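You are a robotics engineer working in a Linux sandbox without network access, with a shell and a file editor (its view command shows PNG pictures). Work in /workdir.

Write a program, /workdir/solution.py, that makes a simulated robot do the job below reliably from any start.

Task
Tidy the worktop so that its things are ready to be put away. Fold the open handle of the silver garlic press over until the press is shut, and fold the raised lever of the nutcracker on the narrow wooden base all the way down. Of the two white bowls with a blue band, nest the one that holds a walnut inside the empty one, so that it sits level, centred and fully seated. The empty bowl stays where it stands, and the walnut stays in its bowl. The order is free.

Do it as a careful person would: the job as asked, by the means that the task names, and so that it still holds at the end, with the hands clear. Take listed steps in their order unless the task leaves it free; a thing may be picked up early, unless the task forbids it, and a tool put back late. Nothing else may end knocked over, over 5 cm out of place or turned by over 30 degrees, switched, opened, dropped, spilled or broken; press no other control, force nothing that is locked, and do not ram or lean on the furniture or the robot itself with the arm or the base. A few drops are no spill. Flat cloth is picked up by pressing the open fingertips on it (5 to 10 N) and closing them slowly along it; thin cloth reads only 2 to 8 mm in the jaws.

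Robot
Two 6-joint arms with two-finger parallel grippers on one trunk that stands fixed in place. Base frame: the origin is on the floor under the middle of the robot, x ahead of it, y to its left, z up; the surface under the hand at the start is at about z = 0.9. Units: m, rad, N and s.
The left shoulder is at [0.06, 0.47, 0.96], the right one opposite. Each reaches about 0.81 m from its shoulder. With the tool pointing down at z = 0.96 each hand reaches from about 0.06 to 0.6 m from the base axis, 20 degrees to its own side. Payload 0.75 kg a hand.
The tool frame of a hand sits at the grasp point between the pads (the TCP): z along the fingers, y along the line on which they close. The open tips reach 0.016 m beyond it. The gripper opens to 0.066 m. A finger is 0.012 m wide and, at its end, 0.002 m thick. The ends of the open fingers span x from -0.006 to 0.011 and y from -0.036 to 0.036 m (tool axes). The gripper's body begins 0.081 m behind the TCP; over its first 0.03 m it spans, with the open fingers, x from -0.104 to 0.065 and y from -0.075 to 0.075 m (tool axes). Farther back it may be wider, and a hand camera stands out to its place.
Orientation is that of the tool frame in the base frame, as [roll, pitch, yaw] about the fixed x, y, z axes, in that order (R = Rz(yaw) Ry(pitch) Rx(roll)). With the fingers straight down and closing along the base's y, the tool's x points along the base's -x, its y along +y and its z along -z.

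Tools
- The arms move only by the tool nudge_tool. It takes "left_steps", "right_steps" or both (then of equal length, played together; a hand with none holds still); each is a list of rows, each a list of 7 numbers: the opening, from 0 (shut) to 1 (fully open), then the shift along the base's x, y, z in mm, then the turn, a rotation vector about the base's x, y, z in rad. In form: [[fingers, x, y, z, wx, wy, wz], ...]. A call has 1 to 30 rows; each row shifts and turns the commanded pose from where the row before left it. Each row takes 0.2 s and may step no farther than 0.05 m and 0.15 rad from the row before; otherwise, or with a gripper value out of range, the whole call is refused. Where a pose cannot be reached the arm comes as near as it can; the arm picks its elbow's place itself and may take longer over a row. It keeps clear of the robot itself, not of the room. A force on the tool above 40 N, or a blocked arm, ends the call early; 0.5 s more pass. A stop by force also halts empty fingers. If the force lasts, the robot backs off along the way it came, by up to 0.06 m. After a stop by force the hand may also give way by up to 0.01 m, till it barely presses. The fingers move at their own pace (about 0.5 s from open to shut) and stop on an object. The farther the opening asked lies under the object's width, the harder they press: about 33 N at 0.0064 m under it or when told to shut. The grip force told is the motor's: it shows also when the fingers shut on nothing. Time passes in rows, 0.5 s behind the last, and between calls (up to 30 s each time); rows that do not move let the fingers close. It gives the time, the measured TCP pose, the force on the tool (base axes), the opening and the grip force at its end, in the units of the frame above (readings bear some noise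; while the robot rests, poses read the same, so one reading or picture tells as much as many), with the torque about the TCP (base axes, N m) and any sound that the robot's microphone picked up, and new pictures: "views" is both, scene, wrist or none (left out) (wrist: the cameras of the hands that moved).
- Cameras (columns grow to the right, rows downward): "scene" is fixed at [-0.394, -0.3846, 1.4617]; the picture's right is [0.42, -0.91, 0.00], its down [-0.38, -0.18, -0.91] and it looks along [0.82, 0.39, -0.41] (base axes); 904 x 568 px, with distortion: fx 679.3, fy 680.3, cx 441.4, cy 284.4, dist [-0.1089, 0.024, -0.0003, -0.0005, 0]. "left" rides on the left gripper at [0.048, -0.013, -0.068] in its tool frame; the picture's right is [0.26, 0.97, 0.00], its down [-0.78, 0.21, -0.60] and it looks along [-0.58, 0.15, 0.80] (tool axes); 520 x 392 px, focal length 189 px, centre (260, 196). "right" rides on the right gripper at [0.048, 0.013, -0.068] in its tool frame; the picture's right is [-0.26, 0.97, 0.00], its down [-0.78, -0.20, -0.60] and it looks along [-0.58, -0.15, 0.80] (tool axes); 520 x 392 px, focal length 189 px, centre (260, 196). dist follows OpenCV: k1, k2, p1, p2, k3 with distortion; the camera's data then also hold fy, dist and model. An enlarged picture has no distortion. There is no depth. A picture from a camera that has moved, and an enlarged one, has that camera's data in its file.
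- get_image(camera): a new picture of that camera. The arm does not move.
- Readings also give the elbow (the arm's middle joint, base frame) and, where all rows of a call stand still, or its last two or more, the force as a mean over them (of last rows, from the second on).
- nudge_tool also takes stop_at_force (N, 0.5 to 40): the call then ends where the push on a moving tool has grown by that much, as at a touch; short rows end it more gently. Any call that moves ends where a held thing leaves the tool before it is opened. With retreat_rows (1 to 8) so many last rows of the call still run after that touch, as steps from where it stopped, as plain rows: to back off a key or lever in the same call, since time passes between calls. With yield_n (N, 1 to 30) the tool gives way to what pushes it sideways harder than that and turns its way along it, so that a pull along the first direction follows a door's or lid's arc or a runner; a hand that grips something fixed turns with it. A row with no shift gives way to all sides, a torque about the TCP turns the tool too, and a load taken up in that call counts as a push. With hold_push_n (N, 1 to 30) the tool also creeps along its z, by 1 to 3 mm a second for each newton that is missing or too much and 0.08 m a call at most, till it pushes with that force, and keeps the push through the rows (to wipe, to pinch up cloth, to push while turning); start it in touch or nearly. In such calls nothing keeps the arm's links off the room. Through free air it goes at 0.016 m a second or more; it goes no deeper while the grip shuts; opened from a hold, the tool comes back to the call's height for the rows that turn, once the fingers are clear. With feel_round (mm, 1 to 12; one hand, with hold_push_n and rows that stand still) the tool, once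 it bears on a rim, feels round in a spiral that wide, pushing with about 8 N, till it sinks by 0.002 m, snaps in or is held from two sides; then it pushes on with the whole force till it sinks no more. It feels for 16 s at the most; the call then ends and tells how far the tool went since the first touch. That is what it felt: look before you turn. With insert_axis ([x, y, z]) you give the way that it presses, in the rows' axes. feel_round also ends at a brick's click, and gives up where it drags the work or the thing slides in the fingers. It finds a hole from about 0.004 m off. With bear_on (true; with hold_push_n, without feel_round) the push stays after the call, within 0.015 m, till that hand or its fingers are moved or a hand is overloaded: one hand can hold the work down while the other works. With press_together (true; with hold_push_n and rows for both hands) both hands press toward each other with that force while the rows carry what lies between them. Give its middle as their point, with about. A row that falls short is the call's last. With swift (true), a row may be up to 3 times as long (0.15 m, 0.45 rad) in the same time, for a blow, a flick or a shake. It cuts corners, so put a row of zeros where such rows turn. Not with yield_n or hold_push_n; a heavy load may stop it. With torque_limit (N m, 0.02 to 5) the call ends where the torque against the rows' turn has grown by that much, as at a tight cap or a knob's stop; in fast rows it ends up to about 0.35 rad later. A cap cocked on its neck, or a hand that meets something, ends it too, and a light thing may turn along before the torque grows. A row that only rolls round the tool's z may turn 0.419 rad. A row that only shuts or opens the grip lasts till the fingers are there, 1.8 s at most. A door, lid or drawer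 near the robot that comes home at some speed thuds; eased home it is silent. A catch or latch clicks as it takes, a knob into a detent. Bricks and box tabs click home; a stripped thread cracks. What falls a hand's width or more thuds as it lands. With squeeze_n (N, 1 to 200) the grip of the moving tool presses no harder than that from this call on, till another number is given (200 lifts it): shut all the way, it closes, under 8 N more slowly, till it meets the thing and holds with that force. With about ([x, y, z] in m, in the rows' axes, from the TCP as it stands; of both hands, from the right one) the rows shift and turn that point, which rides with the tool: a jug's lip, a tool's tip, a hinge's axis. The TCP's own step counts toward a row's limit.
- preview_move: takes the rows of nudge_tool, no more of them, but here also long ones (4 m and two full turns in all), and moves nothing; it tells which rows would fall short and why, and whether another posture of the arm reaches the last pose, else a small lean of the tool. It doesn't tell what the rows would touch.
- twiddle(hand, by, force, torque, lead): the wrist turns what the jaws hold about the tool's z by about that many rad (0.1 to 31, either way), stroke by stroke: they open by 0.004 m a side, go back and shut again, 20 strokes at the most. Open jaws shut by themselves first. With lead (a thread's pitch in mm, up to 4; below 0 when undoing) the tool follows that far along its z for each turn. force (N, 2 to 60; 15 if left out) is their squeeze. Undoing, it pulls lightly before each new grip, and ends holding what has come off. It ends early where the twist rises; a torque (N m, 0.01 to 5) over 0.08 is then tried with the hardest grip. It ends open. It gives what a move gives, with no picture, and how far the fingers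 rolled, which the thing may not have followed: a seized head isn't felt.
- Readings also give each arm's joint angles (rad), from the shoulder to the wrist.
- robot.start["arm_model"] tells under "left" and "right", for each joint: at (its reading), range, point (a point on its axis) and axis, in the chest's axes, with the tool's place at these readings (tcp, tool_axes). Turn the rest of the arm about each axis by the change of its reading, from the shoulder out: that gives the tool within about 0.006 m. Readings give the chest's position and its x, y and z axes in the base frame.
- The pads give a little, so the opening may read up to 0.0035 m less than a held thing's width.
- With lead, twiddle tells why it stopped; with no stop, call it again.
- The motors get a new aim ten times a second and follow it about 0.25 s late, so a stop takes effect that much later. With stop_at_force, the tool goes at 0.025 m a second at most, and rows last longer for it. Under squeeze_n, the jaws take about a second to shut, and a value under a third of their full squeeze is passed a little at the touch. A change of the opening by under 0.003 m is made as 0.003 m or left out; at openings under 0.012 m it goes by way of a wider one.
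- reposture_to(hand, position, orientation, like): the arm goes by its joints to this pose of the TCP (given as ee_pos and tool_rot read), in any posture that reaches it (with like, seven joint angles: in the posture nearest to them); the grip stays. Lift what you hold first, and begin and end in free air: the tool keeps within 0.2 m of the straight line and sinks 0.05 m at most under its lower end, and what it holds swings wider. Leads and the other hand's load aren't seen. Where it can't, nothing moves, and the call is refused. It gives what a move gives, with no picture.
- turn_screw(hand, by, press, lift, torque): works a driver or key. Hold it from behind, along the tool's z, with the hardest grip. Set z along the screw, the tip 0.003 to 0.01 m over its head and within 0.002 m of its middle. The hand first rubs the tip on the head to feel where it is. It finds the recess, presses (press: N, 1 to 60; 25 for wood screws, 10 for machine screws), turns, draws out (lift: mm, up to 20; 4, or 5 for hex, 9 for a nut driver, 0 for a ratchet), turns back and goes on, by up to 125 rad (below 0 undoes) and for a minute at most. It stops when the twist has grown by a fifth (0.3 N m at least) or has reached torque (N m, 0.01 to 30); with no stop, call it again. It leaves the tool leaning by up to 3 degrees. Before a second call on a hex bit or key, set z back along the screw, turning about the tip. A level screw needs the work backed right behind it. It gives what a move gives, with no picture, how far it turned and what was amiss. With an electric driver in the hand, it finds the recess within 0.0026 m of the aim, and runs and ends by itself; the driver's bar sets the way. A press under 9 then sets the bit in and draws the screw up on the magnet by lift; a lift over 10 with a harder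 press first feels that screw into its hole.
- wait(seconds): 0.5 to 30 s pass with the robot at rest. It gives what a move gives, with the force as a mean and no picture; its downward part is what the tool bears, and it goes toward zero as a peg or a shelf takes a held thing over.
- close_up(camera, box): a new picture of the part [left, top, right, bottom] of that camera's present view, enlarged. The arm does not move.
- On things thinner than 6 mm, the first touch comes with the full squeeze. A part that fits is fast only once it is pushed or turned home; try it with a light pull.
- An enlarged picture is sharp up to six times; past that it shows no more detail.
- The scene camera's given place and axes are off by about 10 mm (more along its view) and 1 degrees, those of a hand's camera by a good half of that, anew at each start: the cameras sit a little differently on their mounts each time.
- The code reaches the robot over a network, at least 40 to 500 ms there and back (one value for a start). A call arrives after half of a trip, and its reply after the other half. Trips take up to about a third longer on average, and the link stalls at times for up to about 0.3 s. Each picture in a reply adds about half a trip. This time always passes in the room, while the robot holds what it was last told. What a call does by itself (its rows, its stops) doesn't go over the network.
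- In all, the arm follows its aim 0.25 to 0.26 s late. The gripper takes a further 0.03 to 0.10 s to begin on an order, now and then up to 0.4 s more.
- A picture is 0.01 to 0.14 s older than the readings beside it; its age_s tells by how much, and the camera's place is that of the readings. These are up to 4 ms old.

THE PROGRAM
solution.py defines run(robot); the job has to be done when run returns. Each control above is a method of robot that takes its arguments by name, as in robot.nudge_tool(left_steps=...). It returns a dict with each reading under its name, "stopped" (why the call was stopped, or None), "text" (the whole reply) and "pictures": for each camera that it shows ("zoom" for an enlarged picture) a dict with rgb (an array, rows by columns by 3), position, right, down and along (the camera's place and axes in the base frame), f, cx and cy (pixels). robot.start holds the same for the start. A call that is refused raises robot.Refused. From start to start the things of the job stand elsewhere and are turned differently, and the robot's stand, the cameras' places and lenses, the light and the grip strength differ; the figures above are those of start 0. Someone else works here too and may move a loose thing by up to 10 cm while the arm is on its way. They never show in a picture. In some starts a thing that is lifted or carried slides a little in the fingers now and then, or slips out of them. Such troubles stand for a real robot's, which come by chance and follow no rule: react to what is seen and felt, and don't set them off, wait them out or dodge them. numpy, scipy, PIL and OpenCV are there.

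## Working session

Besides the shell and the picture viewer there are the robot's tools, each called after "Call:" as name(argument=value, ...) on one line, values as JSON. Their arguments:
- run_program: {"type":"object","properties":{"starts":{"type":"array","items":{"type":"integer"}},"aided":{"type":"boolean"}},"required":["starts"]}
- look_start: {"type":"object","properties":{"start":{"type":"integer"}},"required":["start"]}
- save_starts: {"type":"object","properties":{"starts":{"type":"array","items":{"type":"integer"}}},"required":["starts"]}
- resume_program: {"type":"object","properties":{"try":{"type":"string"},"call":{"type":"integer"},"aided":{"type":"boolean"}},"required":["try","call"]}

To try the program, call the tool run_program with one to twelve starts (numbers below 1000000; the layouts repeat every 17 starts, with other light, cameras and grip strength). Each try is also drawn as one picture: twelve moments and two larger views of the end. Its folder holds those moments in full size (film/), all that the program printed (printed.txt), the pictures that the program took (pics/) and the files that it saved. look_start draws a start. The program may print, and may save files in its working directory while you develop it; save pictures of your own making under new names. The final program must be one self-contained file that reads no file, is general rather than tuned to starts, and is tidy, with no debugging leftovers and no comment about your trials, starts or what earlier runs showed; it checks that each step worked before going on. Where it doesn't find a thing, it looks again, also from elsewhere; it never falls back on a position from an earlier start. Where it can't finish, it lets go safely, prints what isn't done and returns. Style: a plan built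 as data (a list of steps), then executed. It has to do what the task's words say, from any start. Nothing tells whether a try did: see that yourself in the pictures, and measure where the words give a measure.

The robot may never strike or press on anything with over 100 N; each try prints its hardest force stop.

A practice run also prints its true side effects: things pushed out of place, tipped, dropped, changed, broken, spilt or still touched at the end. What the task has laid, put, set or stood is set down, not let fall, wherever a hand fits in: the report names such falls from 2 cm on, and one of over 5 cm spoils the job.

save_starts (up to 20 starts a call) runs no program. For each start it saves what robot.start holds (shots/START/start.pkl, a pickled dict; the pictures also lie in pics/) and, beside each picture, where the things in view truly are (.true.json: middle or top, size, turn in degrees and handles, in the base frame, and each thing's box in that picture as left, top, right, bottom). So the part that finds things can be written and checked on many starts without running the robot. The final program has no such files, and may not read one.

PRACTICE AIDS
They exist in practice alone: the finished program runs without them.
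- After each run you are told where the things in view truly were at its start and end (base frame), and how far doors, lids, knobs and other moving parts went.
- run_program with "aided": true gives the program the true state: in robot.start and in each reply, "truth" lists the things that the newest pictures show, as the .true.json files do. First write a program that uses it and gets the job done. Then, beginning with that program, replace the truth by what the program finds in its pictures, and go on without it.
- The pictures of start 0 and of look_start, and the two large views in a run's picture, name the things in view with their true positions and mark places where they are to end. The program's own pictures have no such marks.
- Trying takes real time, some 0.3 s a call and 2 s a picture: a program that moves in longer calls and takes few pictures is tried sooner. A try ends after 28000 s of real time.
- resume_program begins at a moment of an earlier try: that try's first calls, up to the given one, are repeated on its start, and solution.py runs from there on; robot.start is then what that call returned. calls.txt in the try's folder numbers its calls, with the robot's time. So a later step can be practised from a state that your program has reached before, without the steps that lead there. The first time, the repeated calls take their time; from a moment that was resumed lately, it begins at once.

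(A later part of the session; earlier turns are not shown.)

```bash
cd /workdir && sed -n 1,520p dev/sol.py
```

```text
"""Tidy the worktop: fold the nutcracker's lever, shut the garlic press, nest the bowls.

The arms' readings are some degrees off and the cameras sit loosely on their mounts, so each
hand camera is first placed against its own fingers, and each arm's joint offsets are found
from the grain of the worktop. The things are then found by their shapes in the pictures.
"""
from collections import namedtuple
from contextlib import suppress
from functools import cached_property, partial

import cv2
import numpy as np
from scipy.optimize import least_squares
from scipy.spatial import ConvexHull
from scipy.spatial.transform import Rotation

TOP = 0.9                       # height of the worktop
FULL_OPENING = 0.066
UP = np.array([0.0, 0.0, 1.0])


class Setback(Exception):
    """A step did not go as it should; the message tells what was seen or felt."""


class Impasse(Setback):
    """A step cannot be done as things stand now."""


# ---------------------------------------------------------------- geometry

def unit(v):
    v = np.asarray(v, float)
    return v / np.linalg.norm(v, axis=-1, keepdims=True)


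def heading(angle):
    """Level unit vector(s) at this angle from the base's x."""
    angle = np.asarray(angle, float)
    return np.stack([np.cos(angle), np.sin(angle), np.zeros_like(angle)], -1)


def turn(vector):
    """Rotation matrices of rotation vectors."""
    vector = np.array(vector, float)
    matrices = Rotation.from_rotvec(vector.reshape(-1, 3)).as_matrix()
    return matrices.reshape(*vector.shape, 3)


def pose(place=(0, 0, 0), axes=np.eye(3)):
    """4 x 4 poses from places and rotation matrices."""
    place, axes = np.asarray(place, float), np.asarray(axes, float)
    result = np.zeros(np.broadcast_shapes(place.shape[:-1], axes.shape[:-2]) + (4, 4))
    result[..., :3, :3], result[..., :3, 3], result[..., 3, 3] = axes, place, 1
    return result


def tool_pose(place, along, closing):
    """The tool at a place, its fingers pointing `along` and closing along `closing`."""
    z = unit(along)
    y = unit(closing - z * np.sum(z * closing, -1, keepdims=True))
    y, z = np.broadcast_arrays(y, z)
    return pose(place, np.stack([np.cross(y, z), y, z], -1))


def shifted(poses, shift):
    return pose(poses[..., :3, 3] + shift, poses[..., :3, :3])


def carry(poses, points):
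    """Points (n x 3) given in the poses' own axes, in the base frame."""
    return np.asarray(points, float) @ np.swapaxes(poses[..., :3, :3], -1, -2) + poses[..., None, :3, 3]


def step_between(start, end):
    """Shift and rotation vector, in base axes, that lead from one pose to another."""
    rotation = Rotation.from_matrix(end[:3, :3] @ start[:3, :3].T)
    return end[:3, 3] - start[:3, 3], rotation.as_rotvec()


def stepped(start, shift, rotation):
    return pose(start[:3, 3] + shift, turn(rotation) @ start[:3, :3])


def ramp(value, zero, one):
    return np.clip((value - zero) / (one - zero), 0, 1)


# ---------------------------------------------------------------- pictures

def sample(image, pixels):
    """The image's values at sub-pixel places."""
    flat = np.clip(pixels.reshape(-1, 2), -1e4, 1e4).astype(np.float32)
    grid = np.pad(flat, ((0, -len(flat) % 1024), (0, 0))).reshape(-1, 1024, 2)
    values = cv2.remap(image, grid, None, cv2.INTER_LINEAR, borderMode=cv2.BORDER_REPLICATE)
    return values.reshape(-1, *image.shape[2:])[:len(flat)].reshape(pixels.shape[:-1] + image.shape[2:])


def stated_pose(picture):
    axes = np.column_stack([picture["right"], picture["down"], picture["along"]])
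    return pose(picture["position"], Rotation.from_matrix(axes).as_matrix())


class View:
    """A picture with its camera's pose; `hidden` holds solids that may stand before the scene."""

    def __init__(self, picture, camera, hidden=()):
        self.picture, self.rgb, self.camera, self.hidden = picture, picture["rgb"], camera, hidden
        self.focal = np.array([picture["f"], picture.get("fy", picture["f"])], float)
        self.centre = np.array([picture["cx"], picture["cy"]], float)
        self.radial = np.array(picture.get("dist", [0, 0]), float)[:2]
        self.size = np.array(self.rgb.shape[1::-1])

    @property
    def origin(self):
        return self.camera[:3, 3]

    def depth(self, points):
        return (points - self.origin) @ self.camera[:3, 2]

    def project(self, points):
        local = (points - self.origin) @ self.camera[:3, :3]
        flat = local[..., :2] / np.maximum(local[..., 2:], 1e-3)
        if self.radial.any():
            square = np.minimum(np.sum(flat ** 2, -1, keepdims=True), 1.5)
            flat = flat * (1 + self.radial[0] * square + self.radial[1] * square ** 2)
        return flat * self.focal + self.centre

    def shows(self, points):
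        return (sample(self.open_area, self.project(points)) > 0.99) & (self.depth(points) > 0.02)

    @cached_property
    def open_area(self):
        area = np.zeros(self.rgb.shape[:2], np.float32)
        area[2:-2, 2:-2] = 1
        for solid in self.hidden:
            ahead = solid[self.depth(solid) > 0.004]
            if len(ahead) > 2:
                outline = cv2.convexHull(np.clip(self.project(ahead), -8000, 8000).astype(np.int32))
                cv2.fillConvexPoly(area, outline, 0)
        return area

    @cached_property
    def grey(self):
        return self.rgb.astype(np.float32).mean(2)

    @cached_property
    def materials(self):
        """For each material, how much each pixel looks like it. The speckled worktop gives the neutral colour."""
        across, down = np.gradient(np.log(self.grey + 12))
        a, b, c = (cv2.GaussianBlur(v, (0, 0), 1.3) for v in (across ** 2, across * down, down ** 2))
        rough = np.sqrt(np.maximum((a + c) / 2 - np.hypot((a - c) / 2, b), 0)) * self.open_area
        rough /= np.percentile(rough[self.open_area > 0], 80)
        colour = cv2.GaussianBlur(self.rgb.astype(np.float32), (0, 0), 0.6) / self.rgb[rough > 1].mean(0)
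        light = colour.mean(2)
        warm = (colour[..., 0] - colour[..., 2]) / (3 * light + 0.3)
        neutral = ramp(np.abs(warm + 0.05), 0.15, 0.07)
        wood = ramp(warm, 0.02, 0.1) * ramp(warm, 0.32, 0.24) * ramp(light, 0.4, 1.1)
        plain = ramp(rough, 0.5, 0.2)
        maps = dict(blue=ramp(warm, -0.08, -0.25), wood=wood, plain_wood=plain * wood, dark=ramp(light, 1.3, 0.2),
                    pale=neutral * ramp(np.sqrt(light), 0.8, 1.7), plain_pale=plain * neutral * ramp(light, 0.6, 1.1),
                    plain=plain, brown=ramp(warm, 0.04, 0.1))
        return {name: image.astype(np.float32) for name, image in maps.items()}


# ---------------------------------------------------------------- arms

def finger_solids(width):
    """Points, in tool axes, that enclose each finger."""
    sections = [(0.018, -0.004, 0.009, 0.005), (-0.025, -0.018, 0.019, 0.02),
                (-0.045, -0.025, 0.027, 0.036), (-0.085, -0.03, 0.034, 0.045)]
    z, back, front, thick = np.array(sections).T
    levels = np.linspace(z[0], z[-1], 22)
    back, front, thick = (np.interp(-levels, -z, v) for v in (back, front, thick))
    points = np.array([(x, width / 2 + y, level)
                       for level, b, f, t in zip(levels, back, front, thick)
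                       for x in np.linspace(b, f, 4) for y in (-0.001, t)])
    return [points, points * [1, -1, 1]]


class Arm:
    """One arm: its kinematics, its calibration and its moves. Poses are true ones unless named read."""

    JOINTS = [0, 1, 3, 4, 5, 6]
    ROW_SHIFT, ROW_TURN = 0.045, 0.14
    SLACK = np.array([0.003, 0.02, 0.008, 0.006, 0.006, 0.008])    # how far friction lets each joint trail

    def __init__(self, robot, side):
        self.robot, self.side, self.reply = robot, side, robot.start
        model = robot.start["arm_model"][side]
        chest = np.array(robot.start["chest position"])
        self.at = np.array(model["at"])[self.JOINTS]
        self.limits = np.array(model["range"])[self.JOINTS]
        self.points = np.array(model["point"])[self.JOINTS] + chest
        self.axes = unit(np.array(model["axis"])[self.JOINTS])
        self.home = pose(model["tcp"] + chest,
                         Rotation.from_matrix(np.transpose(model["tool_axes"])).as_matrix())
        self.shoulder, elbow, wrist = self.points[[1, 2, 4]]
        self.upper, self.fore, self.hand = np.linalg.norm(
            [elbow - self.shoulder, wrist - elbow, self.home[:3, 3] - wrist], axis=1)
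        senses = [UP, (0, -1, 0), (0, 1, 0), wrist - elbow, (0, 1, 0), self.home[:3, 2]]
        self.signs = np.sign(np.sum(self.axes * senses, 1))
        self.home_angles = self._link_angles(self.home)[0]
        self.command = self.read_pose
        self.lead = np.zeros(6)         # how far each joint's command has gone into that slack
        self.opening, self.stops = 1.0, 0
        self.stated_mount = np.linalg.inv(self.read_pose) @ stated_pose(robot.start["pictures"][side])
        self.placed_mount = self.stated_mount
        self.errors = np.zeros(12)      # joint offsets, shift of the whole arm, turn of the camera

    # readings

    @property
    def joints(self):
        return np.array(self.reply[self.side + "_joint angles"])[self.JOINTS]

    @property
    def width(self):
        return self.reply[self.side + "_grip_width"]

    @property
    def read_pose(self):
        return pose(self.reply[self.side + "_ee_pos"],
                    Rotation.from_euler("xyz", self.reply[self.side + "_tool_rot"]).as_matrix())

    @property
    def pose(self):
        return self.correction(self.joints) @ self.read_pose

    # kinematics

    def forward(self, joints):
        rotations = turn(self.axes * (joints - self.at)[..., None])
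        links = pose(self.points - (rotations @ self.points[..., None])[..., 0], rotations)
        result = self.home
        for k in reversed(range(6)):
            result = links[..., k, :, :] @ result
        return result

    def _link_angles(self, poses):
        x, y, z, place = np.moveaxis(poses[..., :3, :], -1, 0)
        wrist = place - self.hand * z - self.shoulder
        span = np.linalg.norm(wrist, axis=-1)
        bend = np.arccos(np.clip((span ** 2 - self.upper ** 2 - self.fore ** 2)
                                 / (2 * self.upper * self.fore), -1, 1))
        swing = np.arctan2(wrist[..., 1], wrist[..., 0])
        rise = np.arcsin(wrist[..., 2] / span) + np.arctan2(self.fore * np.sin(bend),
                                                            self.upper + self.fore * np.cos(bend))
        ahead = heading(swing) * np.cos(rise - bend)[..., None] + UP * np.sin(rise - bend)[..., None]
        left = heading(swing + np.pi / 2)
        above = np.cross(ahead, left)
        roll = np.arctan2(np.sum(left * z, -1), -np.sum(above * z, -1))
        pitch = np.arccos(np.clip(np.sum(ahead * z, -1), -1, 1))
        twist = np.arctan2(np.sum(ahead * y, -1), -np.sum(ahead * x, -1))
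        return np.stack([swing, rise, bend, roll, pitch, twist], -1), span

    def inverse(self, poses):
        return self.at + self.signs * (self._link_angles(poses)[0] - self.home_angles)

    def forearm(self, poses):
        """The places of the elbow and the wrist."""
        swing, rise = np.moveaxis(self._link_angles(poses)[0][..., :2, None], -2, 0)
        upper = heading(swing[..., 0]) * np.cos(rise) + UP * np.sin(rise)
        return self.shoulder + self.upper * upper, poses[..., :3, 3] - self.hand * poses[..., :3, 2]

    def ease(self, poses):
        """How well poses suit the arm: 1 with room to spare, below 0 where it cannot take them."""
        poses = shifted(poses, -self.errors[6:9])
        angles, span = self._link_angles(poses)
        joints = self.inverse(poses) - self.errors[:6]
        to_limit = np.minimum(joints - self.limits[:, 0], self.limits[:, 1] - joints)
        return np.minimum.reduce([
            (self.upper + self.fore - 0.008 - span) / 0.07, (span - 0.2) / 0.08,
            (angles[..., 4] - 0.25) / 0.3, (np.delete(to_limit, 2, -1).min(-1) - 0.08) / 0.3,
            np.ones_like(span)])

    def correction(self, joints, errors=None):
        """What turns the read pose at these joint angles into the true one."""
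        errors = self.errors if errors is None else errors
        return pose(errors[6:9]) @ self.forward(joints + errors[:6]) @ np.linalg.inv(self.forward(joints))

    def as_read(self, target):
        joints = self.inverse(shifted(target, -self.errors[6:9])) - self.errors[:6]
        return np.linalg.inv(self.correction(joints)) @ target

    # the hand's camera

    def mount(self, errors=None):
        """The camera's pose in tool axes. Its turn is about the fingertips, against which it was placed."""
        rotation = turn((self.errors if errors is None else errors)[9:])
        tips = np.array([0, 0, 0.012])
        return pose(tips - rotation @ tips, rotation) @ self.placed_mount

    def read_pose_of(self, picture):
        return stated_pose(picture) @ np.linalg.inv(self.stated_mount)

    def view(self, picture, joints=None, hidden=()):
        tool = self.correction(self.joints if joints is None else joints) @ self.read_pose_of(picture)
        return View(picture, tool @ self.mount(), [*(carry(tool, f) for f in finger_solids(self.width)), *hidden])

    def own_view(self):
        """What the camera has in sight with the fingers open, in tool axes."""
        return View(self.robot.start["pictures"][self.side], self.mount(), finger_solids(FULL_OPENING))

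    # moves

    def _play(self, rows):
        for first in range(0, len(rows), 30):
            chunk = rows[first:first + 30]
            self.reply = self.robot.nudge_tool(**{self.side + "_steps": chunk})
            if self.reply["stopped"]:
                self.command, self.lead = self.read_pose, np.zeros(6)
                raise Setback(self.reply["stopped"])
            for row in chunk:
                self.command = stepped(self.command, np.array(row[1:4]) / 1000, row[4:])

    def _command(self, commands, pace):
        rows, last = [], self.command
        for command in commands:
            shift, rotation = step_between(last, command)
            count = int(np.ceil(max(np.linalg.norm(shift) / (self.ROW_SHIFT * pace),
                                    np.linalg.norm(rotation) / (self.ROW_TURN * pace), 1)))
            rows += [[self.opening, *(1000 * shift / count).tolist(), *(rotation / count).tolist()]] * count
            self.lead = np.clip(self.lead + self.inverse(command) - self.inverse(last), -self.SLACK, self.SLACK)
            last = command
        self._play(rows + [[self.opening, 0, 0, 0, 0, 0, 0]])

    def follow(self, path):
        """Go briskly through these poses in free air."""
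        self._command([self.as_read(target) for target in path], 0.8)

    def glide(self, path):
        """Go slowly through closely spaced poses from where the tool has got to, taking up the slack first."""
        here, slack, commands = self.inverse(self.pose), np.zeros(6), []
        for there in self.inverse(np.array(path)):
            limit = 4 * np.abs(there - here)
            slack = slack + np.clip(self.SLACK * np.sign(there - here) - self.lead - slack, -limit, limit)
            commands += [stepped(self.command, *step_between(self.pose, self.forward(joints + slack)))
                         for joints in ((there,) if commands else (here, there))]
            here = there
        self._creep(commands)

    def track(self, path):
        """Go through poses one by one, so that each move makes up for what the one before left."""
        for target in path:
            self.glide([target])

    def nudge(self, shift):
        self._creep([shifted(self.command, shift)])

    def _creep(self, commands):
        """Move slowly. Friction alone can read as a high force in a stretched arm, so a lone stop is let pass."""
        try:
            self._command(commands, 0.25)
            self.stops = max(self.stops - 0.5, 0)
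        except Setback as setback:
            self.stops += 1
            if "force" not in str(setback) or self.stops > 3:
                self.stops = 0
                raise

    def settle(self, target, within):
        """Take up what the soft joints leave between the tool and its target."""
        for _ in range(4):
            shift, rotation = step_between(self.pose, target)
            if np.linalg.norm(shift) > within or np.linalg.norm(rotation) > 10 * within:
                self.track([target])

    def grip(self, width):
        self.opening = float(min(width / FULL_OPENING, 1))
        self._play([[self.opening, 0, 0, 0, 0, 0, 0]])


# ---------------------------------------------------------------- calibration

def finger_outline(width):
    """Points on the fingers' outlines as the hand's camera sees them, their directions, and points inside."""
    edges = [((0.0074, 0.0036, 0.016), (0.0177, 0.0196, -0.029), 22),
             ((-0.0019, 0, 0.016), (-0.0206, 0.0049, -0.039), 28),
             ((-0.0019, 0, 0.016), (0.0074, 0, 0.016), 8)]
    aside = np.array([0, width / 2, 0])
    points = np.vstack([np.linspace(a, b, n + 2)[1:-1] for a, b, n in edges]) + aside
    directions = np.vstack([np.tile(unit(np.subtract(b, a)), (n, 1)) for a, b, n in edges])
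    inside = np.tile(aside + [0.002, 0.004, -0.004], (len(points), 1))
    return [np.vstack([v, v * [1, -1, 1]]) for v in (points, directions, inside)]


def edge_normals(view, points, directions, inside):
    """Pixels of edge points, and unit normals there that point away from the inside."""
    pixels = view.project(points)
    along = view.project(points + 1e-4 * directions) - pixels
    normals = unit(along[:, ::-1] * [1, -1] + 1e-12)
    outward = np.sum((pixels - view.project(inside)) * normals, 1)
    return pixels, normals * np.where(outward < 0, -1, 1)[:, None]


def place_hand_camera(arm, pictures):
    """Find the camera's true place on its mount from the open fingers, which stand still in its pictures."""
    view = View(pictures[0], arm.stated_mount)
    greys = np.array([View(p, None).grey for p in pictures])
    logs = np.log(greys / np.median(greys, (1, 2), keepdims=True) + 0.1)
    grain = np.array([np.abs(cv2.GaussianBlur(g, (0, 0), 0.7) - cv2.GaussianBlur(g, (0, 0), 1.6)) for g in logs])
    background = np.sort(logs, 0)[len(logs) // 2:].mean(0)
    points, directions, inside = finger_outline(FULL_OPENING)
    normals = edge_normals(view, points, directions, inside)[1]
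    across, along = np.arange(-0.021, 0.022, 0.0015), np.arange(-0.03, 0.031, 0.0025)
    shifts = np.stack(np.meshgrid(across, across, along), -1).reshape(-1, 3) @ view.camera[:3, :3].T
    pixels = view.project(points - shifts[:, None])
    soft = cv2.GaussianBlur(background + 6 * np.median(grain, 0), (0, 0), 1.2)
    contrast = np.clip(sample(soft, pixels + 3 * normals) - sample(soft, pixels - 3 * normals), -0.7, 0.7)
    change = np.append(shifts[contrast.mean(1).argmax()], np.zeros(3))

    def seen_from(change):
        return View(pictures[0], stepped(arm.stated_mount, change[:3], change[3:]))

    for reach in (5, 3, 2):
        pixels, normals = edge_normals(seen_from(change), points, directions, inside)
        offsets = np.arange(-reach - 1, reach + 1.01, 0.25)
        profiles = sample(np.exp(background), pixels[:, None] + offsets[:, None] * normals[:, None])
        found = pixels + offsets[4:-4][(profiles[:, 8:] - profiles[:, :-8]).argmax(1), None] * normals

        def misfit(step):
            gaps = np.sum((seen_from(change + step).project(points) - found) * normals, 1)
            return np.append(gaps, (change + step)[3:] / 0.015)

        fit = least_squares(misfit, np.zeros(6), loss="soft_l1", f_scale=0.5, x_scale=[0.001] * 3 + [0.01] * 3)
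        change = change + fit.x
    if np.mean(np.abs(fit.fun) < 1) < 0.7:
        raise Setback(f"the {arm.side} camera does not show its fingers clearly")
    arm.placed_mount = seen_from(change).camera


class GrainMap:
    """Finds the arms' errors by matching the worktop's grain between the hands' pictures."""

    SPREAD = np.array([0.02, 0.02, 0.02, 0.05, 0.05, 0.05, 0.003, 0.003, 0.006, 0.005, 0.005, 0.005])
    HALF = 220      # half the side, in mm, of the patch of worktop that a picture gives

    def __init__(self, arms):
        self.arms, self.shots, self.matches = arms, [], []
        self.detector, self.matcher = cv2.SIFT_create(1500), cv2.BFMatcher()

    def add(self, arm, picture, joints=None):
        """Take in a picture of a hand at rest; gives the number of earlier ones that it overlaps."""
        joints = arm.joints if joints is None else joints
        view = arm.view(picture, joints)
        corner = np.append(view.origin[:2] + 0.2 * view.camera[:2, 2] - self.HALF / 1000, TOP)
        steps = np.arange(2 * self.HALF) / 1000
        patch = corner + np.stack([*np.meshgrid(steps, steps), np.zeros((len(steps),) * 2)], -1)
        usable = cv2.erode(view.shows(patch).astype(np.uint8), np.ones((7, 7)))
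        keys, marks = self.detector.detectAndCompute(sample(view.grey, view.project(patch)).astype(np.uint8), usable)
        if len(keys) < 50:
            return 0
        places = corner + np.array([(*key.pt, 0) for key in keys]) / 1000
        shot = dict(arm=self.arms.index(arm), joints=joints, read=arm.read_pose_of(picture), marks=marks,
                    places=places, rays=unit(places - view.origin) @ view.camera[:3, :3])
        distances = [np.linalg.norm(old["places"].mean(0) - places.mean(0)) for old in self.shots]
        found = [self._match(shot, k) for k in np.argsort(distances)[:6]]
        found = [match for match in found if match is not None]
        self.shots.append(shot)
        self.matches += found
        return len(found)

    def _match(self, shot, index):
        old = self.shots[index]
        pairs = [(a.queryIdx, a.trainIdx) for a, b in self.matcher.knnMatch(shot["marks"], old["marks"], k=2)
                 if a.distance < 0.75 * b.distance]
        here, there = np.array(pairs, int).reshape(-1, 2).T
        near = np.linalg.norm(shot["places"][here] - old["places"][there], axis=1) < 0.08
        here, there = here[near], there[near]
        if len(here) < 20:
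            return None
        _, agree = cv2.findHomography(1000 * shot["places"][here, :2], 1000 * old["places"][there, :2],
                                      cv2.RANSAC, 1.5)
        good = np.flatnonzero(agree)
        if len(good) < 20:
            return None
        good = good[np.linspace(0, len(good) - 1, min(len(good), 40)).astype(int)]
        return (np.tile([len(self.shots), index], (len(good), 1)),
                np.stack([shot["rays"][here[good]], old["rays"][there[good]]], 1))

    def solve(self):
        """Set the arms' errors so that matched marks fall on the same spots of the worktop."""
        if not self.matches:
            return
        shots, rays = (np.concatenate(part) for part in zip(*self.matches))
        owner, joints, read = (np.array([s[key] for s in self.shots]) for key in ("arm", "joints", "read"))

        def misfit(scaled):
            cameras = np.empty_like(read)
            for k, (arm, errors) in enumerate(zip(self.arms, scaled.reshape(-1, 12) * self.SPREAD)):
                own = owner == k
                if own.any():
                    cameras[own] = arm.correction(joints[own], errors) @ read[own] @ arm.mount(errors)
            origins = cameras[shots, :3, 3]
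            directions = (cameras[shots, :3, :3] @ rays[..., None])[..., 0]
            lengths = (TOP - origins[..., 2:]) / directions[..., 2:]
            spots = (origins + lengths * directions)[..., :2]
            gaps = ((spots[:, 0] - spots[:, 1]) / lengths.mean(1) / 0.004).ravel()
            return np.concatenate([gaps / (1 + gaps ** 2) ** 0.25 / 3, scaled])

        start = np.concatenate([arm.errors / self.SPREAD for arm in self.arms])
        result = least_squares(misfit, start, max_nfev=20, ftol=1e-4).x.reshape(-1, 12) * self.SPREAD
        for arm, errors in zip(self.arms, result):
            arm.errors = errors


# ---------------------------------------------------------------- the things and their shapes

def grid(*values):
    """All combinations of these values, one flat array for each."""
    return [axis.ravel() for axis in np.meshgrid(*values, indexing="ij")]


def lattice(*values):
    return np.column_stack(grid(*values))


def circle(radius, height, count):
    return radius * heading(np.arange(count) * 2 * np.pi / count) + height * UP
```

```bash
cd /workdir && cp dev/sol.py solution.py && sed -n 520,1060p dev/sol.py
```

```text
    return radius * heading(np.arange(count) * 2 * np.pi / count) + height * UP


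class Bar:
    """A part along x, with a rectangular cross-section whose corners are rounded by `rounding`."""

    def __init__(self, material, xs, half_width, zs, rounding):
        self.material, self.xs, self.half_width, self.zs = material, xs, half_width, zs
        angles = (np.arange(16) + 0.5) * np.pi / 8
        y = np.sign(np.cos(angles)) * (half_width - rounding) + rounding * np.cos(angles)
        z = np.mean(zs) + np.sign(np.sin(angles)) * (np.ptp(zs) / 2 - rounding) + rounding * np.sin(angles)
        self.hull = ConvexHull([(x, *section) for x in xs for section in zip(y, z)])

    def edges(self, eye):
        """The outline seen from `eye`: its material, points, their directions, and points just inside."""
        hull = self.hull
        facing = hull.equations @ np.append(eye, 1) > 0
        face, corner = np.nonzero(facing[:, None] & ~facing[hull.neighbors])
        starts, ends = (hull.points[hull.simplices[face, (corner + k) % 3]] for k in (1, 2))
        lengths = np.linalg.norm(ends - starts, axis=1)
        counts = np.round(np.minimum(lengths / 0.002, 6 + lengths / 0.006)).astype(int)
        points = np.vstack([np.linspace(a, b, n + 2)[1:-1] for a, b, n in zip(starts, ends, counts)])
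        directions = np.repeat(unit(ends - starts), counts, 0)
        return [(self.material, points, directions, 0.98 * points + 0.02 * hull.points.mean(0))]

    def balls(self):
        radius = np.ptp(self.zs) / 2
        across = max(self.half_width - radius, 0)
        centres = lattice(np.linspace(self.xs[0] + radius, self.xs[1] - radius, int(np.ptp(self.xs) / 0.02) + 2),
                          np.linspace(-across, across, int(np.ceil(across / 0.012)) + 1), [np.mean(self.zs)])
        return np.column_stack([centres, np.full(len(centres), radius + 0.002)])


class Thing:
    """Something made of rigid parts. Its state is a few numbers, from which its frames follow.

    `view` is the latest close look at it, and `doubts` counts the times it did not show where expected.
    """

    state, view, doubts = None, None, 0

    def balls(self, state=None):
        """Balls (centre and radius) that stand for the thing's bulk."""
        frames = self.frames(self.state if state is None else state)
        return np.vstack([np.column_stack([carry(frame, balls[:, :3]), balls[:, 3]])
                          for frame, parts in zip(frames, self.PARTS) for balls in (p.balls() for p in parts)])


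class Hinged(Thing):
    """A base on the worktop with a handle on a level hinge.

    The state is the hinge's x and y, the heading of the handle when it lies flat, and the handle's angle.
    """

    SPREAD = np.array([0.01, 0.01, 0.05, 0.1])
    YAWS = np.radians(np.arange(0, 360, 4))
    CANDIDATES, APART = 16, (3, 3, 3, 3)        # how many states a close search gives, and how many steps apart

    def frames(self, state):
        base = pose([state[0], state[1], TOP + self.HINGE_HEIGHT], turn(state[2] * UP))
        return base, base @ pose(axes=turn([0, -state[3], 0]))

    def guess(self, x, y, yaw, angle):
        return np.array([x, y, yaw, angle])

    def likely(self):
        """Headings and angles to try for a thing that may have been nudged."""
        return (self.state[2] + np.radians(np.arange(-32, 33, 4)),
                np.linspace(self.DOWN, self.RAISED, int((self.RAISED - self.DOWN) / 0.09) + 1))


class Nutcracker(Hinged):
    name = "nutcracker"
    HINGE_HEIGHT, RAISED, DOWN = 0.062, np.radians(80), np.radians(-7)
    FORK_RADII, FORK_LEANS, FORK_WIDTH, LET_GO = (0.2, 0.175), [(40, 40), (50, 50)], 0.029, 0.05
    PARTS = ([Bar("wood", (-0.026, 0.233), 0.0555, (-0.061, -0.04), 0.003)],
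             [Bar("dark", (0.02, 0.143), 0.006, (-0.005, 0.005), 0.001),
              Bar("wood", (0.143, 0.234), 0.0115, (-0.0115, 0.0115), 0.0115)])
    MARKS = ([("plain_wood", 0.6, lattice([0.09, 0.13, 0.17, 0.22], [-0.045, 0.045], [-0.042])),
              ("plain_wood", -0.4, lattice([0.03, 0.09, 0.15, 0.21], [-0.08, 0.08], [-0.05])),
              ("plain_wood", -0.2, lattice([-0.05, 0.255], [-0.035, 0.035], [-0.05])),
              ("dark", 0.15, lattice([0.03, 0.05], [-0.012, 0.012], [-0.035]))],
             [("plain_wood", 0.15, lattice([0.16, 0.19, 0.22], [0], [0])),
              ("dark", 0.1, lattice([0.07, 0.1, 0.13], [0], [0]))])


class Press(Hinged):
    name = "garlic press"
    HINGE_HEIGHT, RAISED, DOWN = 0.031, np.radians(150), 0.0
    FORK_RADII, FORK_LEANS, FORK_WIDTH, LET_GO = (0.13, 0.115, 0.145), [(60, 50), (60, 40), (52, 45)], 0.022, 0.045
    PARTS = ([Bar("pale", (0.038, 0.165), 0.0084, (-0.03, -0.0255), 0.002),
              Bar("pale", (0.004, 0.036), 0.016, (-0.008, -0.003), 0.002)],
             [Bar("pale", (0, 0.164), 0.0085, (-0.0018, 0.0025), 0.002)])
    MARKS = ([("plain_pale", 0.5, lattice(np.linspace(0.045, 0.158, 8), [0], [-0.025])),
              ("plain", -0.6, lattice(np.linspace(0.045, 0.155, 4), [-0.055, 0.055], [-0.025])),
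              ("plain", -0.2, lattice([0.173, 0.183], [0], [-0.025]))],
             [("plain_pale", 0.5, lattice(np.linspace(0.006, 0.158, 10), [0], [0.002])),
              ("plain_pale", -0.4, lattice([0.05, 0.1, 0.15], [-0.055, 0.055], [0.002])),
              ("plain_pale", -0.2, lattice([0.172, 0.182], [0], [0.002]))])


class BowlWall:
    """The wall of a bowl, in axes at the middle of its rim."""

    RADIUS, HEIGHT, LEAN = 0.07, 0.071, np.radians(13)
    NEST_RISE = 0.018                                   # from rim to rim when one is fully seated in the other
    HULL = np.vstack([circle(r, z, 16) for r, z in [(0.072, 0), (0.069, -0.016), (0.064, -0.035), (0.04, -0.071)]])
    RINGS = [(0.0692, -0.006), (0.0676, -0.0156)]       # the band's upper and lower edges: radius, height

    def __init__(self, covered=False):
        self.covered = covered

    def edges(self, eye):
        outward = circle(1, 0, 108)
        tangents = np.cross(UP, outward)
        facing = np.sum(unit(eye - self.RADIUS * outward) * (outward * np.cos(self.LEAN) - UP * np.sin(self.LEAN)), 1)
        far, near = (facing < -0.05) & (not self.covered), facing > 0.15
        rim = self.RADIUS * outward[far]
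        upper, lower = (radius * outward[near] + height * UP for radius, height in self.RINGS)
        return [("pale", rim, tangents[far], 0.98 * rim), ("blue", upper, tangents[near], lower),
                ("blue", lower, tangents[near], upper)]

    def balls(self):
        return np.vstack([np.column_stack([circle(r, z, n), np.full(n, size)])
                          for r, z, n, size in [(0.066, -0.005, 28, 0.006), (0.045, -0.033, 12, 0.019),
                                                (0.028, -0.061, 8, 0.01)]])


class Bowl(Thing):
    """The state is the middle of the rim and the bowl's tilt about the base's x and y."""

    SPREAD = np.array([0.01, 0.01, 0.005, 0.05, 0.05])
    YAWS = np.zeros(1)
    CANDIDATES, APART = 4, (1, 0, 15, 15)
    PARTS = ([BowlWall()],)
    MARKS = ([("plain_pale", 0.6, circle(0.058, -0.003, 12)), ("plain_pale", -0.6, circle(0.086, -0.003, 12)),
              ("blue", 1.5, circle(0.069, -0.01, 16)), ("blue", -1.5, circle(0.045, -0.01, 8))],)

    def __init__(self, name, rises):
        self.name, self.rises = name, rises

    def frames(self, state):
        return (pose(state[:3], turn([state[3], state[4], 0])),)

    def guess(self, x, y, yaw, rise):
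        return np.array([x, y, TOP + BowlWall.HEIGHT + rise, 0, 0])

    def likely(self):
        return self.YAWS, self.rises

    @staticmethod
    def is_raised(state):
        return state[2] > TOP + BowlWall.HEIGHT + BowlWall.NEST_RISE / 2

    def at(self, frame):
        """The state that goes with a frame."""
        return np.append(frame[:3, 3], np.cross(UP, frame[:3, 2])[:2])


class Stack(Thing):
    """One bowl centred in the other. The state is the middle of the lower rim, the upper one's rise and its tilt."""

    SPREAD = np.array([0.01, 0.01, 0.003, 0.01, 0.03, 0.03])
    PARTS = ([BowlWall(covered=True)], [BowlWall()])

    def frames(self, state):
        return pose(state[:3]), pose(state[:3] + state[3] * UP, turn([state[4], state[5], 0]))

    @staticmethod
    def rise_at(twist):
        """The walls are slightly fluted: one bowl rides high in the other when turned by this angle from its fit."""
        return BowlWall.NEST_RISE + 0.011 * np.abs(np.sin(6 * twist))


# ---------------------------------------------------------------- finding things in pictures

NEAR_REACHES = (0.009, 0.006, 0.004, 0.003)
FAR_REACHES = (0.02, 0.014, *NEAR_REACHES)
WALNUT_SHARE = 0.07         # the least brown share of a bowl's middle that counts as the walnut


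def evidence(views, material, points):
    """How much the points look like a material, as a mean over the views that show them."""
    total, weight = np.zeros(points.shape[:-1]), np.full(points.shape[:-1], 0.5)
    for view in views:
        pixels, depth = view.project(points), view.depth(points)
        share = sample(view.open_area, pixels) * (depth > 0.02) / np.maximum(depth, 0.2) ** 2
        total += share * sample(view.materials[material], pixels)
        weight += share
    return total / weight


def search(thing, views, low, high, yaws, settings, wide):
    """Slide the thing's marks over a part of the worktop. Gives the best distinct states with their scores.

    A wide search meets more look-alikes, so it gives more states, and farther apart.
    """
    step, margin = 0.004, 68
    xs, ys = (np.arange(a - margin * step, b + margin * step, step) for a, b in zip(low, high))
    floor = np.stack(np.meshgrid(xs, ys, [0], indexing="ij"), -1)[:, :, 0].astype(np.float32)
    rows, columns = len(xs) - 2 * margin, len(ys) - 2 * margin
    layers, scores = {}, np.zeros((len(settings), len(yaws), rows, columns), np.float32)
    for score, setting in zip(scores, settings):
        for frame, marks in zip(thing.frames(thing.guess(0, 0, 0, setting)), thing.MARKS):
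            for material, weight, points in marks:
                for point in carry(frame, points):
                    key = material, round(point[2] / 0.005)
                    if key not in layers:
                        layers[key] = evidence(views, material, floor + point[2] * UP).astype(np.float32)
                    offsets = np.round(turn(np.outer(yaws, UP)) @ point / step).astype(int) + margin
                    for part, (i, j, _) in zip(score, offsets):
                        part += weight / len(points) * layers[key][i:i + rows, j:j + columns]
    found, spacing = [], np.maximum(thing.APART, (0, 8, 20, 20)) if wide else thing.APART
    for _ in range(thing.CANDIDATES * (2 if wide else 1)):
        best = setting, yaw, i, j = np.unravel_index(scores.argmax(), scores.shape)
        found.append((scores[best], thing.guess(xs[i + margin], ys[j + margin], yaws[yaw], settings[setting])))
        scores[tuple(slice(max(k - apart, 0), k + apart + 1) for k, apart in zip(best, spacing))] = -1
    return found


def find_edges(view, material, points, directions, inside, reach):
    """Look across each edge point, up to `reach` metres, for the place where the material ends."""
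    pixels, normals = edge_normals(view, points, directions, inside)
    offsets = np.arange(-16, 16.1, 0.5)
    lines = pixels[:, None] + offsets[:, None] * normals[:, None]
    sideways = normals[:, None, ::-1] * [1, -1]
    profiles = np.mean([sample(view.materials[material], lines + k * sideways) for k in (-2, -1, 0, 1, 2)], 0)
    steps = (sum(profiles[:, 4 - k:-4 - k] - profiles[:, 4 + k:len(offsets) - 4 + k] for k in (1, 2, 3, 4))) / 4
    limit = np.clip(reach * view.focal[0] / view.depth(points), 1.5, 13)[:, None]
    best = np.argmax(steps - (offsets[4:-4] / limit) ** 2 * 0.05 - (np.abs(offsets[4:-4]) > limit), 1)
    return pixels + offsets[4:-4][best, None] * normals, normals, steps[np.arange(len(best)), best]


def refine(thing, views, start, spread=None, reaches=NEAR_REACHES):
    """Fit the thing's outline to the views. Gives the state and the share of the outline that is borne out.

    Of parts that move against each other, the one with the lowest share counts, provided that it is in view.
    """
    spread = thing.SPREAD if spread is None else np.asarray(spread)
    state = np.array(start, float)
    for reach in reaches:
        seen, totals = [], np.zeros(len(thing.PARTS))
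        for view in views:
            for index, (frame, parts) in enumerate(zip(thing.frames(state), thing.PARTS)):
                eye = (view.origin - frame[:3, 3]) @ frame[:3, :3]
                for material, points, directions, inside in (e for part in parts for e in part.edges(eye)):
                    shown = view.shows(carry(frame, points)) if len(points) else []
                    if np.any(shown):
                        found, normals, steps = find_edges(
                            view, material, carry(frame, points[shown]), directions[shown] @ frame[:3, :3].T,
                            carry(frame, inside[shown]), reach)
                        clear = steps > 0.1
                        seen.append((view, index, points[shown][clear], found[clear], normals[clear]))
                        totals[index] += len(clear)
        if totals.max() < 20:
            return state, 0.0

        def misfit(scaled):
            frames = thing.frames(start + scaled * spread)
            return np.concatenate([np.sum((view.project(carry(frames[index], points)) - found) * normals, 1)
                                   for view, index, points, found, normals in seen])

        def weighed(scaled):
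            gaps = misfit(scaled)
            return np.append(gaps / np.sqrt(1 + gaps ** 2 / 2), scaled)

        scaled = least_squares(weighed, (state - start) / spread, max_nfev=12, ftol=1e-4).x
        state = start + scaled * spread
    owners = np.concatenate([np.full(len(points), index) for _, index, points, _, _ in seen])
    met = np.bincount(owners[np.abs(misfit(scaled)) < 1.5], minlength=len(totals))
    return state, np.min(met[totals >= 20] / totals[totals >= 20])


def likeness(thing, view, state):
    """How much the part to be handled, as far as it is in view, looks like its materials."""
    values = [0.0]
    for material, weight, points in thing.MARKS[-1]:
        points = carry(thing.frames(state)[-1], points)
        if weight > 0:
            values += list(sample(view.materials[material], view.project(points))[view.shows(points)])
    return np.mean(values)


def recognise(thing, views, low, high, yaws, settings, wide=False):
    """States at which the views bear out both the thing's surfaces and its outline, the best first."""
    found = []
    for score, state in search(thing, views, low, high, yaws, settings, wide):
        if score > 0.35:
            state, share = refine(thing, views, state)
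            centres = thing.balls(state)[:, :3]
            support = share * max(view.shows(centres).mean() * likeness(thing, view, state) for view in views)
            if share > (0.5 if wide else 0.4) and support > 0.22:
                found.append((share + support, state))
    return [state for _, state in sorted(found, key=lambda entry: -entry[0])]


def find_lodged(bowl, view, lower):
    """The state at which a view shows a bowl lying aslant in another, as a list that is empty if it does not."""
    tilts = np.vstack([circle(0.35, 0, 12), circle(0.7, 0, 24)])
    middles = lower[:3] + 0.0345 * UP + 0.014 * np.cross(tilts, UP)
    state, share = max((refine(bowl, [view], start, [0.005, 0.005, 0.001, 0.05, 0.05], FAR_REACHES[1:])
                        for start in np.column_stack([middles, tilts[:, :2]])), key=lambda fit: fit[1])
    return [state] if share > 0.65 and likeness(bowl, view, state) > 0.35 else []


def brown_share(views, bowl):
    """How much of the bowl's middle, at a walnut's height, looks brown in the view that shows most of it."""
    spots = bowl[:3] + np.vstack([circle(radius, -0.042, 12) for radius in (0.006, 0.014, 0.022)])
    shares = []
    for view in views:
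        at_rim = spots + (view.origin - spots) * 0.042 / (view.origin[2] - spots[:, 2:])
        seen = view.shows(spots) & (np.linalg.norm(at_rim - bowl[:3], axis=1) < 0.063)
        shares.append(np.mean(seen * sample(view.materials["brown"], view.project(spots))))
    return max(shares)


# ---------------------------------------------------------------- keeping clear

HAND_BODY = [((-0.104, -0.075, -0.2), (0.065, 0.075, -0.081)), ((0.028, -0.035, -0.1), (0.07, 0.035, -0.06))]
ALL_ROUND = heading(np.arange(0, 2 * np.pi, 0.2)) - 0.8 * UP        # lines of sight, from any side and aslant


def hand_boxes(width=FULL_OPENING):
    """Boxes, in tool axes, round the hand with its fingers this far open."""
    fingers = [(-0.008, 0.012, 0.008, -0.005, 0.016), (-0.018, 0.018, 0.02, -0.03, -0.005),
               (-0.03, 0.034, 0.04, -0.081, -0.03)]
    return HAND_BODY + [((back, -width / 2 - thick, low), (front, width / 2 + thick, high))
                        for back, front, thick, low, high in fingers]


def arm_balls(arm, poses):
    """Balls that stand for the hand and the forearm at these tool poses."""
    hand = carry(poses, [(0, 0, -0.005), (0, 0, -0.05), (-0.02, 0, -0.115), (-0.02, 0, -0.17)])
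    centres = np.concatenate([hand, np.linspace(*arm.forearm(poses), 6, axis=-2)], -2).reshape(-1, 3)
    return np.column_stack([centres, np.resize([0.025, 0.06, 0.1, 0.09] + [0.05] * 6, len(centres))])


def hand_solids(arm):
    """Points, in the base frame, that enclose each part of a hand."""
    boxes = [lattice(*zip(low, high)) for low, high in HAND_BODY]
    return [carry(arm.pose, solid) for solid in finger_solids(arm.width) + boxes]


def clearance(arm, poses, balls, boxes=hand_boxes(), floor=TOP):
    """For each tool pose, the least gap from the hand's boxes and the forearm to the balls and the floor."""
    low, high = np.array(boxes).transpose(1, 0, 2)
    upward = poses[..., None, 2, :3]
    gaps = poses[..., 2, 3] - floor + np.minimum(low * upward, high * upward).sum(-1).min(-1)
    if len(balls):
        local = (balls[:, :3] - poses[..., None, :3, 3]) @ poses[..., :3, :3]
        for box in zip(low, high):
            gaps = np.minimum(gaps, (np.linalg.norm(local - np.clip(local, *box), axis=-1) - balls[:, 3]).min(-1))
        elbow, wrist = (joint[..., None, :] for joint in arm.forearm(poses))
        share = np.clip(np.sum((balls[:, :3] - elbow) * (wrist - elbow), -1, keepdims=True) / arm.fore ** 2, 0, 1)
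        apart = np.linalg.norm(balls[:, :3] - elbow - share * (wrist - elbow), axis=-1)
        gaps = np.minimum(gaps, (apart - balls[:, 3]).min(-1) - 0.06)
    return gaps


def travel(arm, target, balls):
    """Take the empty hand to a target, in an arch over what stands between."""
    start, end = arm.inverse(arm.pose), arm.inverse(target)
    shares = np.linspace(0, 1, 21)[:, None]
    ends = clearance(arm, np.array([arm.pose, target]), balls).min()
    ways = []
    for lift in (0, 0.1, 0.2, 0.35, 0.5):
        joints = start + (end - start) * (ramp(shares, 0.15, 0.85) if lift else shares)
        joints[:, 1:2] += arm.signs[1] * lift * np.minimum(ramp(shares, 0, 0.3), ramp(shares, 1, 0.7))
        way = arm.forward(joints)
        wanted = np.minimum(ends - 0.004 + 0.4 * np.minimum(shares, 1 - shares)[:, 0], 0.06)
        ways.append((min((clearance(arm, way, balls) - wanted).min(), 0) - 0.01 * lift, way))
    way = max(ways, key=lambda entry: entry[0])[1]
    if clearance(arm, way, balls).min() < min(ends, 0.01) - 0.008:
        raise Setback(f"there is no clear way for the {arm.side} hand")
    arm.follow([*thinned(way[:-1]), target])


def thinned(way):
    """The poses of a way that lie a row's step apart, without its first."""
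    kept = [way[0]]
    for target in way[1:]:
        shift, rotation = step_between(kept[-1], target)
        if np.linalg.norm(shift) > 0.02 or np.linalg.norm(rotation) > 0.06:
            kept.append(target)
    return kept[1:]


def blocked(eyes, points, balls):
    """For each eye, the share of the points that lie behind one of the balls."""
    sights = points - eyes[:, None]
    centres = balls[:, :3] - eyes[:, None]
    along = unit(sights) @ np.swapaxes(centres, 1, 2)
    hit = np.sum(centres ** 2, -1)[:, None] - along ** 2 < balls[:, 3] ** 2
    return np.any(hit & (along > 0) & (along < np.linalg.norm(sights, axis=-1, keepdims=True)), -1).mean(1)


def viewpoints(arm, points, balls, sights, screens):
    """Tool poses that show these points well past the screens, from about one of these directions, with merits."""
    centre = (points.min(0) + points.max(0)) / 2
    swing, dip, roll, aim, distance = grid(
        np.radians(np.arange(-90, 91, 22.5)), np.radians([25, 40, 55, 70]), np.radians([-60, -30, 0, 30, 60]),
        np.radians([5, 15, 25]), [0.2, 0.25, 0.3, 0.37, 0.44])
    bearing = np.arctan2(*(centre - arm.shoulder)[1::-1]) + swing
    sight = heading(bearing) * np.cos(dip)[:, None] - UP * np.sin(dip)[:, None]
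    closing = (turn(sight * roll[:, None]) @ heading(bearing + np.pi / 2)[..., None])[..., 0]
    poses = tool_pose(centre - sight * distance[:, None], sight, closing)
    poses = poses @ pose(axes=turn(np.outer(aim, [0, 1, 0]))) @ pose(-arm.mount()[:3, 3])
    ease = arm.ease(poses)
    keep = np.flatnonzero(ease > 0.1)
    keep = keep[clearance(arm, poses[keep], balls) > 0.05]
    poses = poses[keep]
    if not len(poses):
        return poses, np.zeros(0)
    shown = arm.own_view().shows(carry(np.linalg.inv(poses), points)).mean(1)
    shown -= blocked((poses @ arm.mount())[:, :3, 3], points, screens)
    effort = np.abs(arm.inverse(poses) - arm.inverse(arm.home)).max(1)
    return poses, (2 * shown + (sight[keep] @ unit(sights).T).max(1) - 2 * distance[keep]
                   + 0.2 * ease[keep] - 0.1 * effort)


def best_way(arms, ways, penalty, gaps):
    """The arm and the index of the way that is best within reach and clear of things, or None.

    `gaps` gives, for an arm and some of the ways, each kind of clearance that matters.
    The last kind is to the fence, which may be grazed where there is no other way.
    """
    best, merit = None, -5
    for arm in arms:
        jumps = np.abs(np.diff(arm.inverse(ways), axis=-2)).max((-1, -2))
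        ease = np.minimum(arm.ease(ways).min(-1), 4 * (1 - jumps))
        order = np.argsort(penalty - ease)
        order = order[ease[order] > 0]
        for first in range(0, len(order), 50):
            some = order[first:first + 50]
            if ease[some[0]] - penalty[some[0]] <= merit:
                break
            free = np.array(gaps(arm, ways[some]))
            tight = 25 * np.maximum(0.025 - free, 0).sum(0) + 100 * np.maximum(0.008 - free[:-1], 0).sum(0)
            barred = (free[:-1].min(0) < 0) | (free[-1] < -0.03)
            merits = ease[some] - penalty[some] - tight - 10 * barred
            if merits.max() > merit:
                best, merit = (arm, some[merits.argmax()]), merits.max()
    return best


# ---------------------------------------------------------------- the worktop as the robot knows it

class Worktop:
    """The arms, the things of the job, and the ways of looking at them."""

    # Poses near the robot from which each hand surveys the worktop: x, y to its own side, z,
    # then the turn toward the middle and the forward tilt in degrees.
    SURVEY = [(0.32, 0.36, 1.15, 25, 15), (0.33, 0.24, 1.11, 65, 5), (0.37, 0.2, 1.15, 45, 35),
              (0.39, 0.12, 1.16, 0, 35), (0.35, 0.18, 1.13, -20, 5)]
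    VARIANTS = np.array([(0, 0, 0, 0, 0), (0.02, -0.05, 0.04, -15, 5), (-0.02, 0.04, 0.02, 15, -5),
                         (0, -0.08, 0.07, 0, 0)])
    AREA = (0.15, -0.6), (0.85, 0.6)

    def __init__(self, robot):
        self.robot = robot
        self.arms = [Arm(robot, "left"), Arm(robot, "right")]
        self.grain = GrainMap(self.arms)
        self.nutcracker, self.press = Nutcracker(), Press()
        self.full, self.empty = Bowl("bowl with the walnut", [0, BowlWall.NEST_RISE]), Bowl("empty bowl", [0])
        self.things = [self.nutcracker, self.press, self.full, self.empty]
        self.fence, self.spots = np.zeros((0, 4)), np.zeros((0, 3))
        self.surveys, self.seatings, self.all_found = 0, 0, False

    # room to move

    def balls(self, *left_out):
        return np.vstack([np.zeros((0, 4))] + [thing.balls() for thing in self.things
                                               if thing.state is not None and thing not in left_out])

    def obstacles(self):
        return np.vstack([self.balls(), self.fence])

    def fence_in(self):
        """Mark off the field that the job's things span.

        Other things stand behind it and, from the nutcracker's hinge on, beside it: a fence keeps the hands off.
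        """
        centres, radius = self.balls()[:, :2], 0.12
        low, high = centres.min(0), centres.max(0)
        (_, right), (back, left) = low - 0.045 - radius, high + 0.045 + radius
        sides = lattice(np.linspace(self.nutcracker.state[0] + 0.02, back, 4), [right, left], [TOP + 0.125], [radius])
        self.fence = np.vstack([sides, lattice([back + 0.03], np.linspace(right, left, 10), [TOP + 0.1], [radius])])
        self.spots = lattice(*(np.arange(a + 0.065, b - 0.065, 0.04) for a, b in zip(low, high)),
                             [TOP + BowlWall.HEIGHT])

    def free_spots(self, *near):
        """Places in the field where the bowl with the walnut can stand, the nearest to these points first."""
        balls = self.balls(self.full)
        room = np.linalg.norm(self.spots[:, None, :2] - balls[:, :2], axis=-1) - balls[:, 3]
        spots = self.spots[np.all(room > BowlWall.RADIUS + 0.02, 1)]
        return spots[np.argsort(sum(np.sum((spots - point) ** 2, 1) for point in near))]

    def other(self, arm):
        return self.arms[1 - self.arms.index(arm)]

    def go(self, arm, target):
        """Take an empty hand to a pose, round the things and the other arm."""
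        if arm.opening < 1:
            arm.grip(FULL_OPENING)
        other = self.other(arm)
        travel(arm, target, np.vstack([self.obstacles(), arm_balls(other, other.pose)]))

    def is_parked(self, arm):
        return np.linalg.norm(arm.pose[:3, 3] - arm.home[:3, 3]) < 0.06

    def park(self, arm):
        if not self.is_parked(arm):
            self.go(arm, arm.home)

    # looking

    def picture(self, arm):
        return self.robot.get_image(camera=arm.side)["pictures"][arm.side]

    def view(self, arm):
        """A new view from an empty hand, which also sharpens that arm's calibration."""
        picture = self.picture(arm)
        self.grain.add(arm, picture)
        self.grain.solve()
        return arm.view(picture)

    def tour(self, arm, stations):
        """Take pictures from these survey poses and calibrate the arm by them."""
        side = np.sign(arm.shoulder[1])
        self.park(self.other(arm))
        self.park(arm)
        shots = [(self.picture(arm), arm.joints)]
        for x, y, z, inward, tilt in stations:
            axes = turn(-side * np.radians(inward) * UP) @ turn([0, -np.radians(tilt), 0]) @ np.diag([-1, 1, -1])
            self.go(arm, pose([x, side * y, z], axes))
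            shots.append((self.picture(arm), arm.joints))
        if arm.placed_mount is arm.stated_mount:
            place_hand_camera(arm, [picture for picture, _ in shots])
        if sum(self.grain.add(arm, *shot) for shot in shots) < 4:
            raise Setback(f"the {arm.side} camera shows too little of the worktop")
        self.grain.solve()
```

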